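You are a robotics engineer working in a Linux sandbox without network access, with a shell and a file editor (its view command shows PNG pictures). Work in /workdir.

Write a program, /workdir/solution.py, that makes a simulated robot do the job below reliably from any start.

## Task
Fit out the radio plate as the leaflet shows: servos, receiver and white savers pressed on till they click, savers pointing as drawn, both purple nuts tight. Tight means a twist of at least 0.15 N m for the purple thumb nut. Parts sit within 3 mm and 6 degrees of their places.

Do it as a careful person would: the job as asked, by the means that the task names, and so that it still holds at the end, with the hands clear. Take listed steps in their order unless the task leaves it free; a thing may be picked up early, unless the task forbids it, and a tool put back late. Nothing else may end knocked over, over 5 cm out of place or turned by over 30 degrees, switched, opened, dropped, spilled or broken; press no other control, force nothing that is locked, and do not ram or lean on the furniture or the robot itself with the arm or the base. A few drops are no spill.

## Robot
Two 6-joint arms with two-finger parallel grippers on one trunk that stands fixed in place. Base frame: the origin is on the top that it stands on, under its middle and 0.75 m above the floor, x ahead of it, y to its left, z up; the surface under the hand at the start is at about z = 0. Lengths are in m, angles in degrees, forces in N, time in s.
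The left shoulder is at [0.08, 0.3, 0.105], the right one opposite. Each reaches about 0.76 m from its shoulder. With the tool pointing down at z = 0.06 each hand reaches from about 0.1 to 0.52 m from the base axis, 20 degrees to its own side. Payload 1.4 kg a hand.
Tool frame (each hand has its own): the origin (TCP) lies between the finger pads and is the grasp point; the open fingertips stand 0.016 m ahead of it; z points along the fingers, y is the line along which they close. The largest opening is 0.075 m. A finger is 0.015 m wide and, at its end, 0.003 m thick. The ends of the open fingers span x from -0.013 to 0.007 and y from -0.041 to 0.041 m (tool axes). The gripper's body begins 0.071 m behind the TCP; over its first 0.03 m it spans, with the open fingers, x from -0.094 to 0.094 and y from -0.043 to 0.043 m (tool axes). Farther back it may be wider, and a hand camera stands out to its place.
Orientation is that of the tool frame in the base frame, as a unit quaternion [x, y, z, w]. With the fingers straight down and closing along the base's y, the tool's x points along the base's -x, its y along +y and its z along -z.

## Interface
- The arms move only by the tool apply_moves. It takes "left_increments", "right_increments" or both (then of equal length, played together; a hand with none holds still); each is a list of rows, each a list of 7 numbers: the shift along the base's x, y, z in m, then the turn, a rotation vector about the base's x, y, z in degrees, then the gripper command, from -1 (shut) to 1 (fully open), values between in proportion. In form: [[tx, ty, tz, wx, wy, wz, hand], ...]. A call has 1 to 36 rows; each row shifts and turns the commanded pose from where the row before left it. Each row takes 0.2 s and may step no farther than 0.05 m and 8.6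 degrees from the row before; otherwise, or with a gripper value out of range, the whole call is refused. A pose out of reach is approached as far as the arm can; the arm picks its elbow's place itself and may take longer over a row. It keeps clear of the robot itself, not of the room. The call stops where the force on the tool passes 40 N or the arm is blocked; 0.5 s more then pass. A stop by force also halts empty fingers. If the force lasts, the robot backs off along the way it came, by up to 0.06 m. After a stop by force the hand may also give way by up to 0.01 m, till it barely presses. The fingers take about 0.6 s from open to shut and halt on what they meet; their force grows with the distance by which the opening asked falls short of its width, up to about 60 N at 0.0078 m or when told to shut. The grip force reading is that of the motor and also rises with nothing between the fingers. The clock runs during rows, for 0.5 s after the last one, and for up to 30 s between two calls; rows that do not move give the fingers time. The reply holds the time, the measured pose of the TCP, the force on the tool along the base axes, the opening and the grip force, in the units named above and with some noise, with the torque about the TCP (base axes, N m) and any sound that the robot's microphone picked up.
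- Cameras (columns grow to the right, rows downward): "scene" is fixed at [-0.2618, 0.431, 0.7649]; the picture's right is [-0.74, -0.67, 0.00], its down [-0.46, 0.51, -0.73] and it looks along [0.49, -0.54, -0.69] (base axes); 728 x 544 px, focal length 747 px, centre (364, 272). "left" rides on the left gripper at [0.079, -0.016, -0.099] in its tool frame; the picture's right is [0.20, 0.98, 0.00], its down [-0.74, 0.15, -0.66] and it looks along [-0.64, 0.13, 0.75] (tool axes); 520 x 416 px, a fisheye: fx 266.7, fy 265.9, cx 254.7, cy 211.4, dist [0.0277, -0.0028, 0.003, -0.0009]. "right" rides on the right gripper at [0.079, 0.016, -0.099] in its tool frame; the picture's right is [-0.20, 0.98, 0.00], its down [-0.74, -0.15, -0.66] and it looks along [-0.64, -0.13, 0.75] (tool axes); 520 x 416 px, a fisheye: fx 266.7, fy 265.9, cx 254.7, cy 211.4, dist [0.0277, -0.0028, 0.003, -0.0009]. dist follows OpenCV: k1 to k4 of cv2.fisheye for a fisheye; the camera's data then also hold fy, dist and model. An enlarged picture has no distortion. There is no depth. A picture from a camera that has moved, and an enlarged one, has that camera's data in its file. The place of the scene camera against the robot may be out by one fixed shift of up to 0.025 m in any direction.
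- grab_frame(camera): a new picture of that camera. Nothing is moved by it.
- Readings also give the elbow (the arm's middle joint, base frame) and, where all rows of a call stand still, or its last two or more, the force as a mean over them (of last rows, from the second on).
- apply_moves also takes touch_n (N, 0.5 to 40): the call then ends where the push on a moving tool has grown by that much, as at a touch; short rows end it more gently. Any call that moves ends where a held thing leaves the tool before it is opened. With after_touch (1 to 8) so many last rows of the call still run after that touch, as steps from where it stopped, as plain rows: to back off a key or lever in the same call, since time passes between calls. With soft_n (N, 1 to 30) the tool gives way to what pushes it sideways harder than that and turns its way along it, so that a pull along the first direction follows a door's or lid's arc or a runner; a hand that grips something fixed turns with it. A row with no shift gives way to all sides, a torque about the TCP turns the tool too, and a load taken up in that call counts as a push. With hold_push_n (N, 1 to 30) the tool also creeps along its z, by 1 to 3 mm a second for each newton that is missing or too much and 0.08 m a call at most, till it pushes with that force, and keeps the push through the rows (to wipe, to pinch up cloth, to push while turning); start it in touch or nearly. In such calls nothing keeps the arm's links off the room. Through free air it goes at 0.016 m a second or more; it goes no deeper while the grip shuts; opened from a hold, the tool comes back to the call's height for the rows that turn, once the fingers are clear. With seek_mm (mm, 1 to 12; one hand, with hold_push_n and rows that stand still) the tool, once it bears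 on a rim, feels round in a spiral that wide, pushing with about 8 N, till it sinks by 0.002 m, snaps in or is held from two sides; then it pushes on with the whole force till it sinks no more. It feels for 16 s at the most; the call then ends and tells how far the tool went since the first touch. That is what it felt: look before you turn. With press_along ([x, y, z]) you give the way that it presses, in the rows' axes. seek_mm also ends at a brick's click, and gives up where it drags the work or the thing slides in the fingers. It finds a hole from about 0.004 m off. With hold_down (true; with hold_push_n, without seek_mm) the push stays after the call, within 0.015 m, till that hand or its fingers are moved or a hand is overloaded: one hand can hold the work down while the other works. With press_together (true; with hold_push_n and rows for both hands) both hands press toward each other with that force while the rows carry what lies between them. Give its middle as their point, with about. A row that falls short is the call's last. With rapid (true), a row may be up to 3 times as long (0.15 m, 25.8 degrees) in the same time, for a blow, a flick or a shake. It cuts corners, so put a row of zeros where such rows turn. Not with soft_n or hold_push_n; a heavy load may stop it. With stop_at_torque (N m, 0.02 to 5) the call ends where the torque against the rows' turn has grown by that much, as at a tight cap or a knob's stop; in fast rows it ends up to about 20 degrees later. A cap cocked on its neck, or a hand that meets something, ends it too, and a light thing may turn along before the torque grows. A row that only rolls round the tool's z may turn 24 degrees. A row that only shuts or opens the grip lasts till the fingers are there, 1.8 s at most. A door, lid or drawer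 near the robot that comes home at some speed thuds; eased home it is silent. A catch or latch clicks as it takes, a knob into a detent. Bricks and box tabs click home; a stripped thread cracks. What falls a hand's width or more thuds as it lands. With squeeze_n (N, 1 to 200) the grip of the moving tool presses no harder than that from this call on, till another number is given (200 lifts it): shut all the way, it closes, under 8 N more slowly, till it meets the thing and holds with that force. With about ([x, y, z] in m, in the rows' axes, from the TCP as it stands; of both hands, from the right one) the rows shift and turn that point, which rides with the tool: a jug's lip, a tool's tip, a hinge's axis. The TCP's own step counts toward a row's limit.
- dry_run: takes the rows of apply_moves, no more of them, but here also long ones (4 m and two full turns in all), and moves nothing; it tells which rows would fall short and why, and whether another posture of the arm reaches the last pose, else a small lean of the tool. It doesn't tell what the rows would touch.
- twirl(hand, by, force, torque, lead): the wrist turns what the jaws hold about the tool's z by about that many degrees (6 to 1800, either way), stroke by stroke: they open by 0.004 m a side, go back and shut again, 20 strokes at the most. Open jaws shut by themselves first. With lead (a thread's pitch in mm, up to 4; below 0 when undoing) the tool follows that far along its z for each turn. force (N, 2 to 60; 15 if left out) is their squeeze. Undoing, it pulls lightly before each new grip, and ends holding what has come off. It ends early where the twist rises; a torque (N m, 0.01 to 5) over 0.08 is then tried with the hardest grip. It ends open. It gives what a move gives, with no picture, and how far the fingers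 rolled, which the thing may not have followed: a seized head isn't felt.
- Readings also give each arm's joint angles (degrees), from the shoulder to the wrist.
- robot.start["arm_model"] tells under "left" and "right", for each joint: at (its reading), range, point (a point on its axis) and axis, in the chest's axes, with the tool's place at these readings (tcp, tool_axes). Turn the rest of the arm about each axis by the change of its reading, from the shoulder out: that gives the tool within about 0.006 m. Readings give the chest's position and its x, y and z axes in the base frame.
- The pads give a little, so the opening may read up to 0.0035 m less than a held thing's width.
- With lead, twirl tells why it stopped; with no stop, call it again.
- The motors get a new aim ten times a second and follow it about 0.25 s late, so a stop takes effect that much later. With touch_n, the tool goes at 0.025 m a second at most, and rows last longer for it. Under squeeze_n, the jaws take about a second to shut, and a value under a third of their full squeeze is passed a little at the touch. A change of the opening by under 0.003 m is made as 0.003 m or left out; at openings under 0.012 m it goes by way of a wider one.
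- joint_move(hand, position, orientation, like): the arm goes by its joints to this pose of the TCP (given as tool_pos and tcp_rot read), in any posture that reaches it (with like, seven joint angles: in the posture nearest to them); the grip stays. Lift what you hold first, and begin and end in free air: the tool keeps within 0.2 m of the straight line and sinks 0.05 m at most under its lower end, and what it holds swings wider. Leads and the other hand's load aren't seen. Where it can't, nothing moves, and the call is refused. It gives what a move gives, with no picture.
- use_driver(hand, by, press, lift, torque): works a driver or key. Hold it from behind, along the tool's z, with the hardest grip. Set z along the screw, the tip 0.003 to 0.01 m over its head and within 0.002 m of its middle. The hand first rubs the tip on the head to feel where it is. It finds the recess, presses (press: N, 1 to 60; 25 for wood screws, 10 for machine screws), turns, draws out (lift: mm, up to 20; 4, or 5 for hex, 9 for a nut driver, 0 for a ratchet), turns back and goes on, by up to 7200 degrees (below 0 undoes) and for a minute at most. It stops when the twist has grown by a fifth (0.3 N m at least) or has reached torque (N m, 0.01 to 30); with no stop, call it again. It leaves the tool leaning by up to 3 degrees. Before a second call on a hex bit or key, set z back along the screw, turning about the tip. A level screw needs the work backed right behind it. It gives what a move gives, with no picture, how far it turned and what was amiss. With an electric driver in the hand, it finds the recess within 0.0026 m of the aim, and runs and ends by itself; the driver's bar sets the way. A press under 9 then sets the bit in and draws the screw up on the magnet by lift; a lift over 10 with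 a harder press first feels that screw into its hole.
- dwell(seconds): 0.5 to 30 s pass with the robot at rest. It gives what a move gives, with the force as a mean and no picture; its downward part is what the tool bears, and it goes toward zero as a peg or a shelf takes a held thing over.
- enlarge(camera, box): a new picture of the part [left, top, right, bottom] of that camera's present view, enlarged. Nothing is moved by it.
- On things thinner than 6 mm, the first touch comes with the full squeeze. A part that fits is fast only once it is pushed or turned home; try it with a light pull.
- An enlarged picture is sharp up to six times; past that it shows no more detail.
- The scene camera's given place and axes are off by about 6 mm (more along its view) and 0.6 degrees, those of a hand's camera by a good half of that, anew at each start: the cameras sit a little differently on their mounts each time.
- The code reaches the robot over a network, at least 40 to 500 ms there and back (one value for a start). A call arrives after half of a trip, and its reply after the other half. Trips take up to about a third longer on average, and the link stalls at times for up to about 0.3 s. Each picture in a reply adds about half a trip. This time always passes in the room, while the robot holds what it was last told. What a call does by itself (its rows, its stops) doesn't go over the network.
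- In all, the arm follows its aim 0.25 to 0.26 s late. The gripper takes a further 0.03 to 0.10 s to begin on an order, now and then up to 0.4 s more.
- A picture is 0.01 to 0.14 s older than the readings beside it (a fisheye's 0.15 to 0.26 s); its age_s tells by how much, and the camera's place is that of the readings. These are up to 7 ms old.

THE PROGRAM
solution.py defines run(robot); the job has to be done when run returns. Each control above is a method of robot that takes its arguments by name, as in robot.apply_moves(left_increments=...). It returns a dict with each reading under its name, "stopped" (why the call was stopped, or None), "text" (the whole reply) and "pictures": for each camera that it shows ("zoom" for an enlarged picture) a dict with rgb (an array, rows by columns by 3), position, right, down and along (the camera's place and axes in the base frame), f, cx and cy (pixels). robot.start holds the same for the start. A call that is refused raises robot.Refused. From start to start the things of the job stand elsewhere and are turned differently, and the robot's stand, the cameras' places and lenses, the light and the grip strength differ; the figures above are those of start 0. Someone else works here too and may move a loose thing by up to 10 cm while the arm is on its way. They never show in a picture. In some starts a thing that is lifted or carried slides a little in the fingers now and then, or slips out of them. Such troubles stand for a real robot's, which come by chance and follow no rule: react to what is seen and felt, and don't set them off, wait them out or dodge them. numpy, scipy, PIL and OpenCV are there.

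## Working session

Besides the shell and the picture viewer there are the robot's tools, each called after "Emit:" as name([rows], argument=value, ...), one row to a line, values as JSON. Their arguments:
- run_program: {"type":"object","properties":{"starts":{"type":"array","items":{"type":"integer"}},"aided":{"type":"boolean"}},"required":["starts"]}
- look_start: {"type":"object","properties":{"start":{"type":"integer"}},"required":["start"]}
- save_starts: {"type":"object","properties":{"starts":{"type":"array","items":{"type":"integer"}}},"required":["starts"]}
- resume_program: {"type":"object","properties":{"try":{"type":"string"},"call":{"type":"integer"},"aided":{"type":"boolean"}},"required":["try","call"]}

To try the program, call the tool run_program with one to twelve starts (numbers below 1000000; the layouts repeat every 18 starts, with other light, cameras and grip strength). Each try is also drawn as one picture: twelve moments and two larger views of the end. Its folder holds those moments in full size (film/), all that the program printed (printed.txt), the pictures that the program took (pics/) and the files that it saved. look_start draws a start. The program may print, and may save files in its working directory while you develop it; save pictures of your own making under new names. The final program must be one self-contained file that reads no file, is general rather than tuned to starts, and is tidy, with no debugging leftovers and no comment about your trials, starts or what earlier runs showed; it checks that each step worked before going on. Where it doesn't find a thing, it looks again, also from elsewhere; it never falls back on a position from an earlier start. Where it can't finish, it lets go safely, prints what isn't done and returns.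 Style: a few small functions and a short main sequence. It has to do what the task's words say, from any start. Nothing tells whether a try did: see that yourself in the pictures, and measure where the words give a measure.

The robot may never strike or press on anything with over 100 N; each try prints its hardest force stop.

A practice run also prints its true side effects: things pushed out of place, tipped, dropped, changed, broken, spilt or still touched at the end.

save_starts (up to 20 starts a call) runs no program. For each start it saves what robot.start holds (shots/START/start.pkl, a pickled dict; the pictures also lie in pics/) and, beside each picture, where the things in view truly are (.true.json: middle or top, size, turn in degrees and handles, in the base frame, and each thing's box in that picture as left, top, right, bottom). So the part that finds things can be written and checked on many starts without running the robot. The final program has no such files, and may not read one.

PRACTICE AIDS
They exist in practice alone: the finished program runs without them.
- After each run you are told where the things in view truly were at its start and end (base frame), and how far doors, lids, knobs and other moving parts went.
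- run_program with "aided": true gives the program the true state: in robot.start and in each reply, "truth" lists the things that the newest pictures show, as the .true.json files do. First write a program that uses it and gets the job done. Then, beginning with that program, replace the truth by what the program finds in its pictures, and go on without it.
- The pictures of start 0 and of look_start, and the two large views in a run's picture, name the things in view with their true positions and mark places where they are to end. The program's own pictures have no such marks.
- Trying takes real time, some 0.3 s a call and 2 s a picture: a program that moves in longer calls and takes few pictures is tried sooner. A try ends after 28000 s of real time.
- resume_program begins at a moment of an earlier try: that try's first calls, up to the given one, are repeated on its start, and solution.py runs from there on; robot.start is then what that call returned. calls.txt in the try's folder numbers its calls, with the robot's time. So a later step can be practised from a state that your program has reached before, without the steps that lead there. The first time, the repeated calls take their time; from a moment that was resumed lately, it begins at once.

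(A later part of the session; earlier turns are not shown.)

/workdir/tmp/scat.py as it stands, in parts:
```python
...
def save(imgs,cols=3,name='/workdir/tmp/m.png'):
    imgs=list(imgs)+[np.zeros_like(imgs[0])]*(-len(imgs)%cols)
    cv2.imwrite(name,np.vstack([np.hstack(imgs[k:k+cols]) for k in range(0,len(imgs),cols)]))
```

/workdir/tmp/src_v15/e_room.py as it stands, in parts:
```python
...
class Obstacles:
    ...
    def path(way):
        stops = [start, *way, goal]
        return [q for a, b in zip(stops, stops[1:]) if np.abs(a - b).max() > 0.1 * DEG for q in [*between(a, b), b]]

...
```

View /workdir/tmp/end_2028.png

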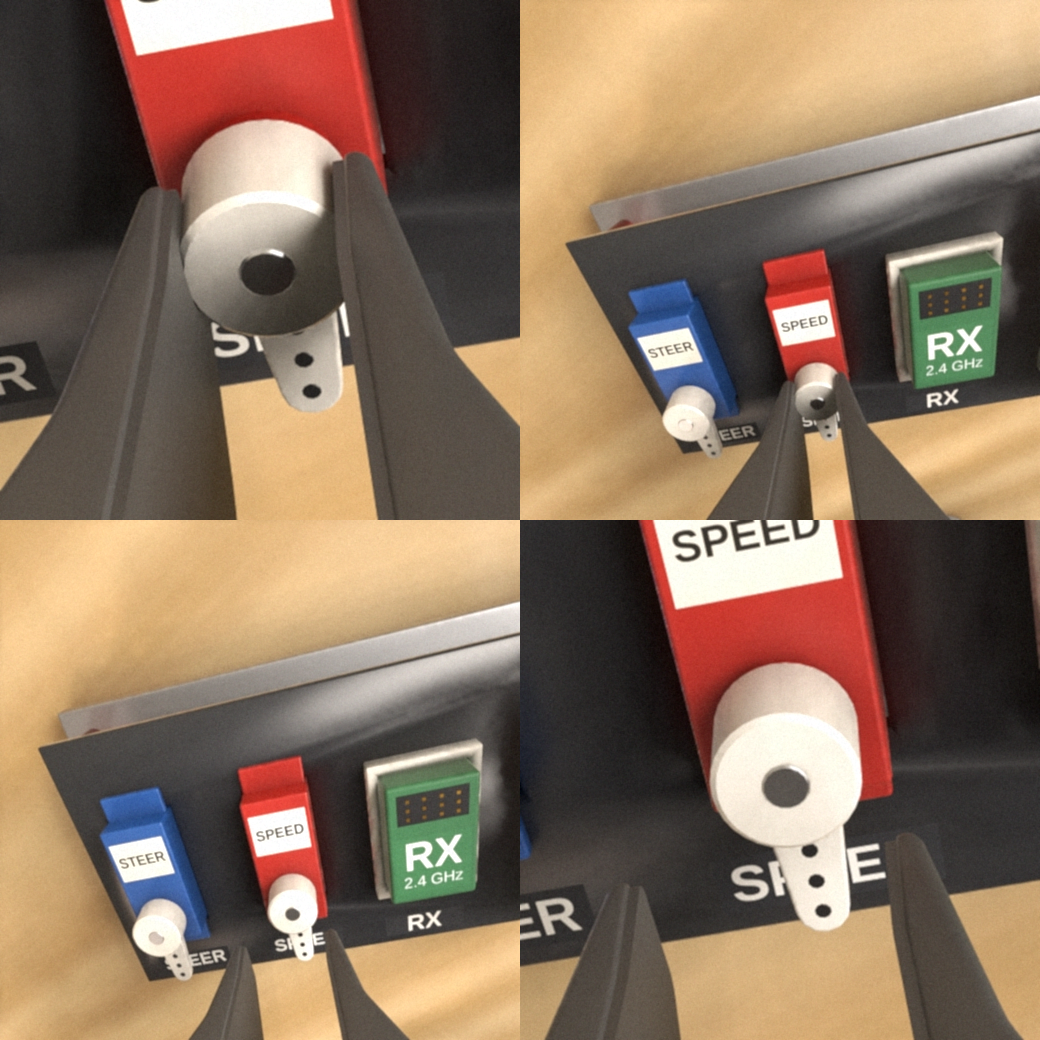

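View /workdir/tmp/end_2043.png

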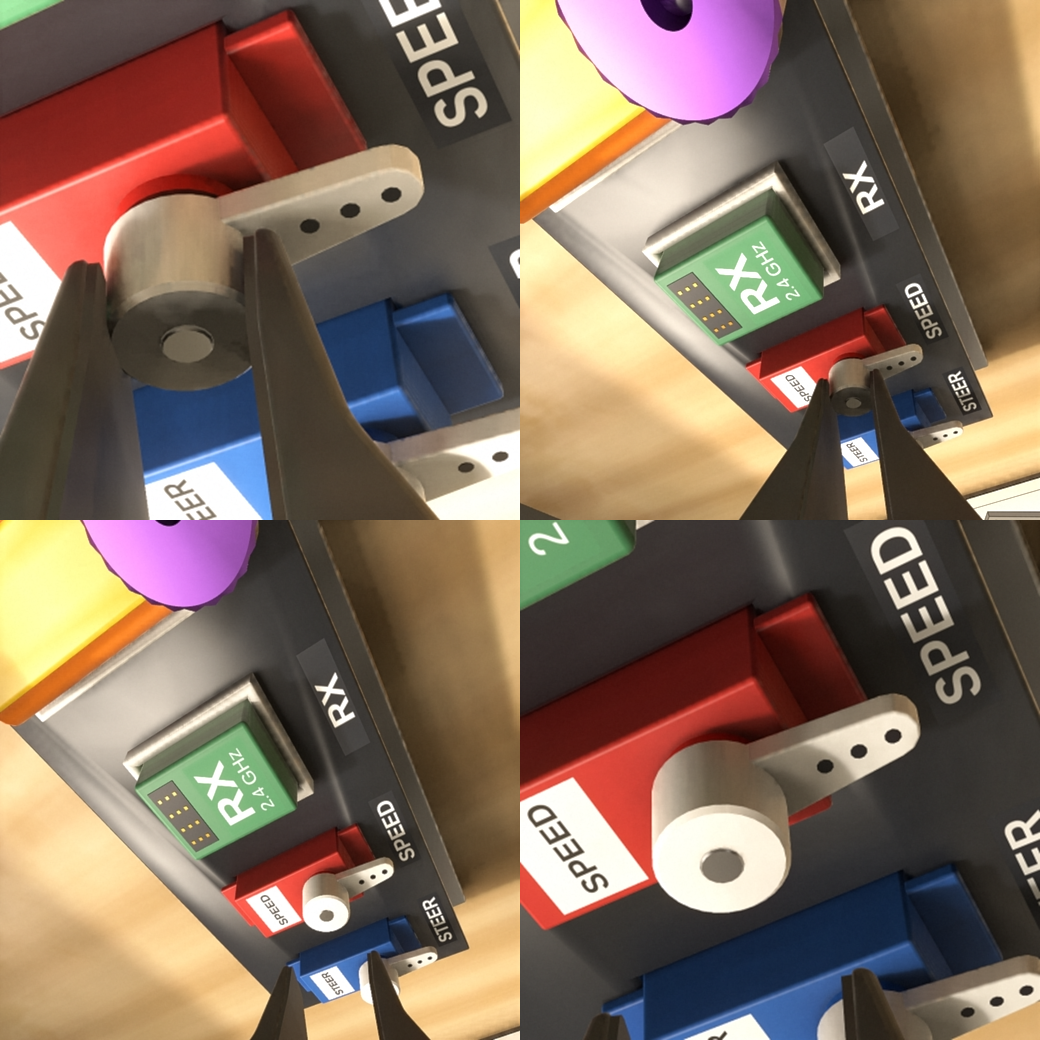

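```bash
cd /workdir && python3 -c "
from PIL import Image, ImageDraw
import glob,os,numpy as np,cv2
fs=sorted(glob.glob('runs/072_start2043/pics/*.png'),key=lambda f:int(os.path.basename(f).split('_')[0]))
calls=open('runs/072_start2043/calls.txt').read().splitlines()
print([c for c in calls if 'twirl' in c][-3:])
out=[]
for f in fs[-130:]:
    a=np.array(Image.open(f).convert('RGB'))
    h=cv2.cvtColor(a,cv2.COLOR_RGB2HSV)
    m=((h[...,0]>125)&(h[...,0]<155)&(h[...,1]>70)&(h[...,2]>60)).astype(np.uint8)
    n,l,st,_=cv2.connectedComponentsWithStats(m)
    k=int((st[1:,4]>150).sum())
    out.append((f,k))
print([(os.path.basename(f),k) for f,k in out if k>=1])
sel=[f for f,k in out if k>=2][-6:]
m=Image.new('RGB',(1560,1040))
for k,f in enumerate(sel):
    i=Image.open(f).convert('RGB'); i.thumbnail((520,520)); ImageDraw.Draw(i).text((4,4),os.path.basename(f),fill=(255,0,0)); m.paste(i,((k%3)*520,(k//3)*520))
m.save('tmp/nuts_2043.png')
"
```

```text
[]
[('420_zoom.png', 1), ('467_zoom.png', 2), ('474_zoom.png', 1), ('479_zoom.png', 2), ('482_zoom.png', 1), ('483_zoom.png', 1), ('487_zoom.png', 1), ('488_zoom.png', 2), ('491_zoom.png', 1), ('492_zoom.png', 1), ('507_zoom.png', 1), ('514_zoom.png', 1), ('517_zoom.png', 1), ('518_zoom.png', 2), ('524_zoom.png', 1), ('525_zoom.png', 2), ('527_zoom.png', 1), ('528_zoom.png', 2), ('530_zoom.png', 2), ('531_zoom.png', 2), ('541_zoom.png', 2), ('554_zoom.png', 2), ('568_zoom.png', 2), ('580_zoom.png', 2), ('594_zoom.png', 2), ('606_zoom.png', 2), ('620_zoom.png', 2), ('633_zoom.png', 2), ('646_zoom.png', 2), ('659_zoom.png', 2), ('673_zoom.png', 2), ('686_zoom.png', 2), ('700_zoom.png', 2), ('712_zoom.png', 2), ('726_zoom.png', 2), ('738_zoom.png', 2), ('752_zoom.png', 2), ('764_zoom.png', 2), ('780_zoom.png', 2), ('791_zoom.png',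 2), ('800_zoom.png', 2), ('862_zoom.png', 1), ('866_zoom.png', 1), ('870_zoom.png', 1), ('873_zoom.png', 1), ('878_zoom.png', 1)]
```

View /workdir/tmp/nuts_2043.png

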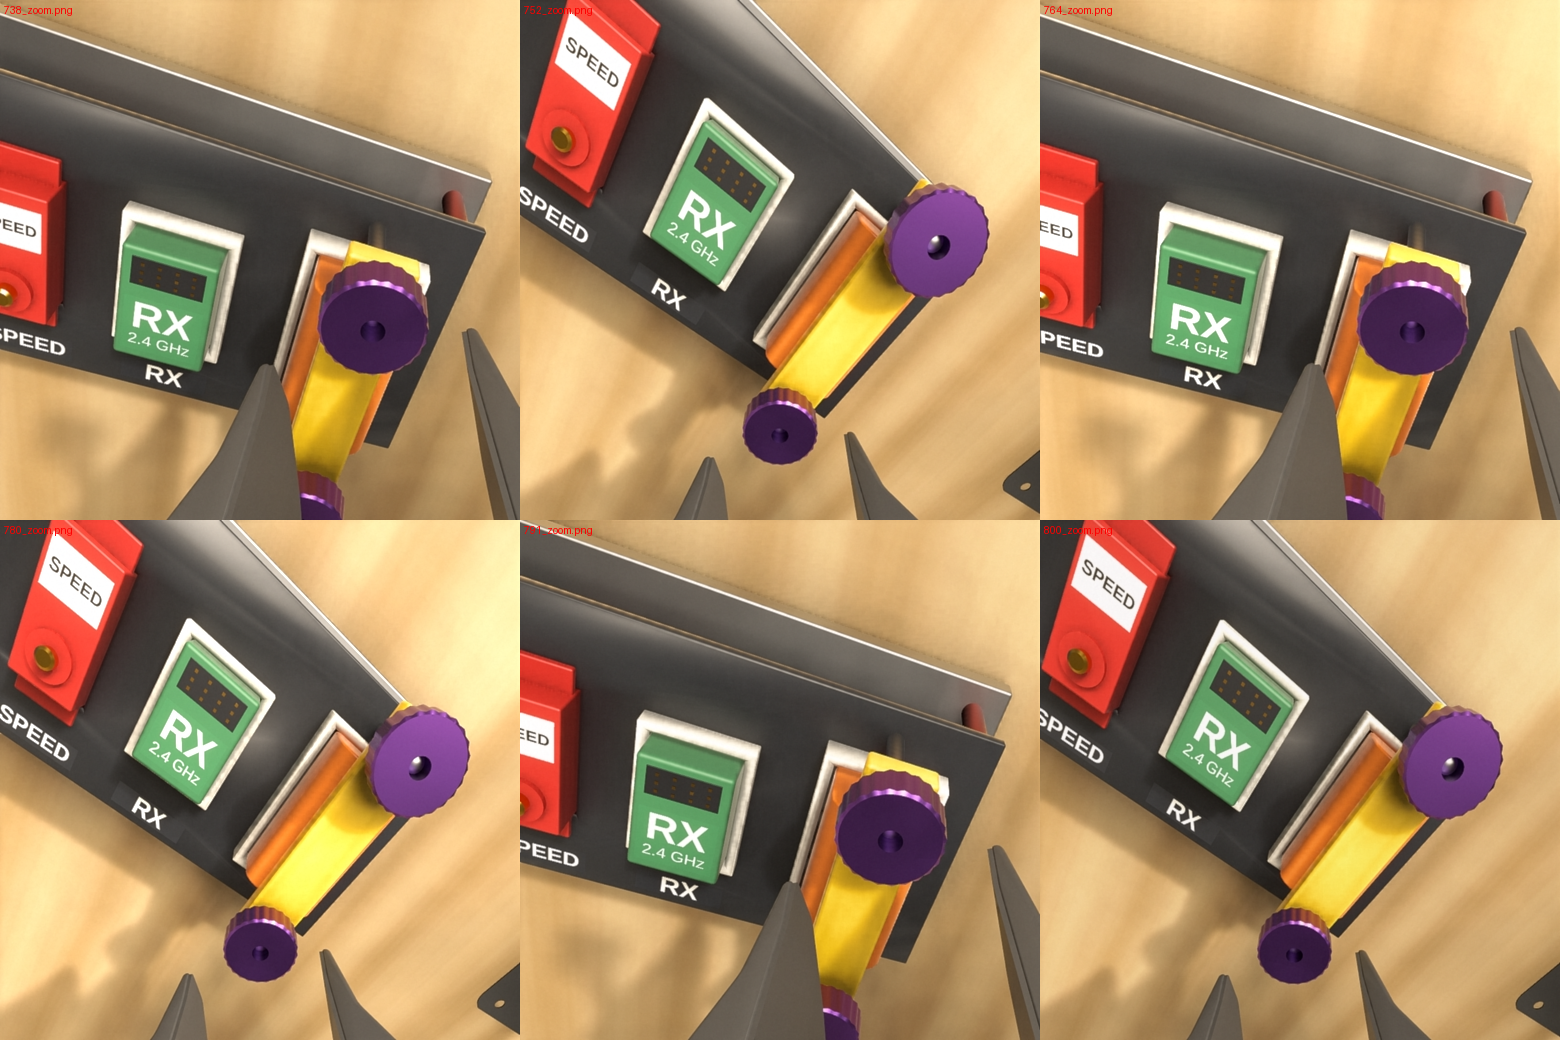

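```bash
cd /workdir && echo "tries: $(ls -d runs/07[12]_* | wc -l)"; echo "fitted: $(grep -l 'fitted out' runs/07[12]_*/printed.txt | wc -l)"; echo "with setbacks: $(grep -l 'Setback' runs/07[12]_*/printed.txt | wc -l)"; cat runs/07[12]_*/printed.txt | sed 's/^Setback with [^:]*: //' | sort | uniq -c | sort -rn; for d in runs/07[12]_*; do cmp -s $d/solution.py solution.py || echo "differs $d"; done; grep -nE "open\(|truth|pickle|np\.load|imwrite|\.save\(" solution.py; grep -nE "^(import|from) " solution.py; python3 -m py_compile solution.py && echo compiles
```

```text
tries: 24
fitted: 24
with setbacks: 16
     24 The radio plate is fitted out.
     14 it does not lie as it did.
      8 it is not in the fingers as it should be.
      8 a move was cut short.
      2 something is in the way.
      1 the plate is not where it was.
      1 the grasp missed.
      1 it does not lie in its place.
6:from contextlib import suppress
7:from copy import copy
8:from functools import cached_property, lru_cache
9:from itertools import product
11:import cv2
12:import numpy as np
13:from scipy.linalg import block_diag
14:from scipy.ndimage import distance_transform_edt, median_filter
15:from scipy.spatial import ConvexHull
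16:from scipy.spatial.distance import cdist
17:from scipy.spatial.transform import Rotation
compiles
```

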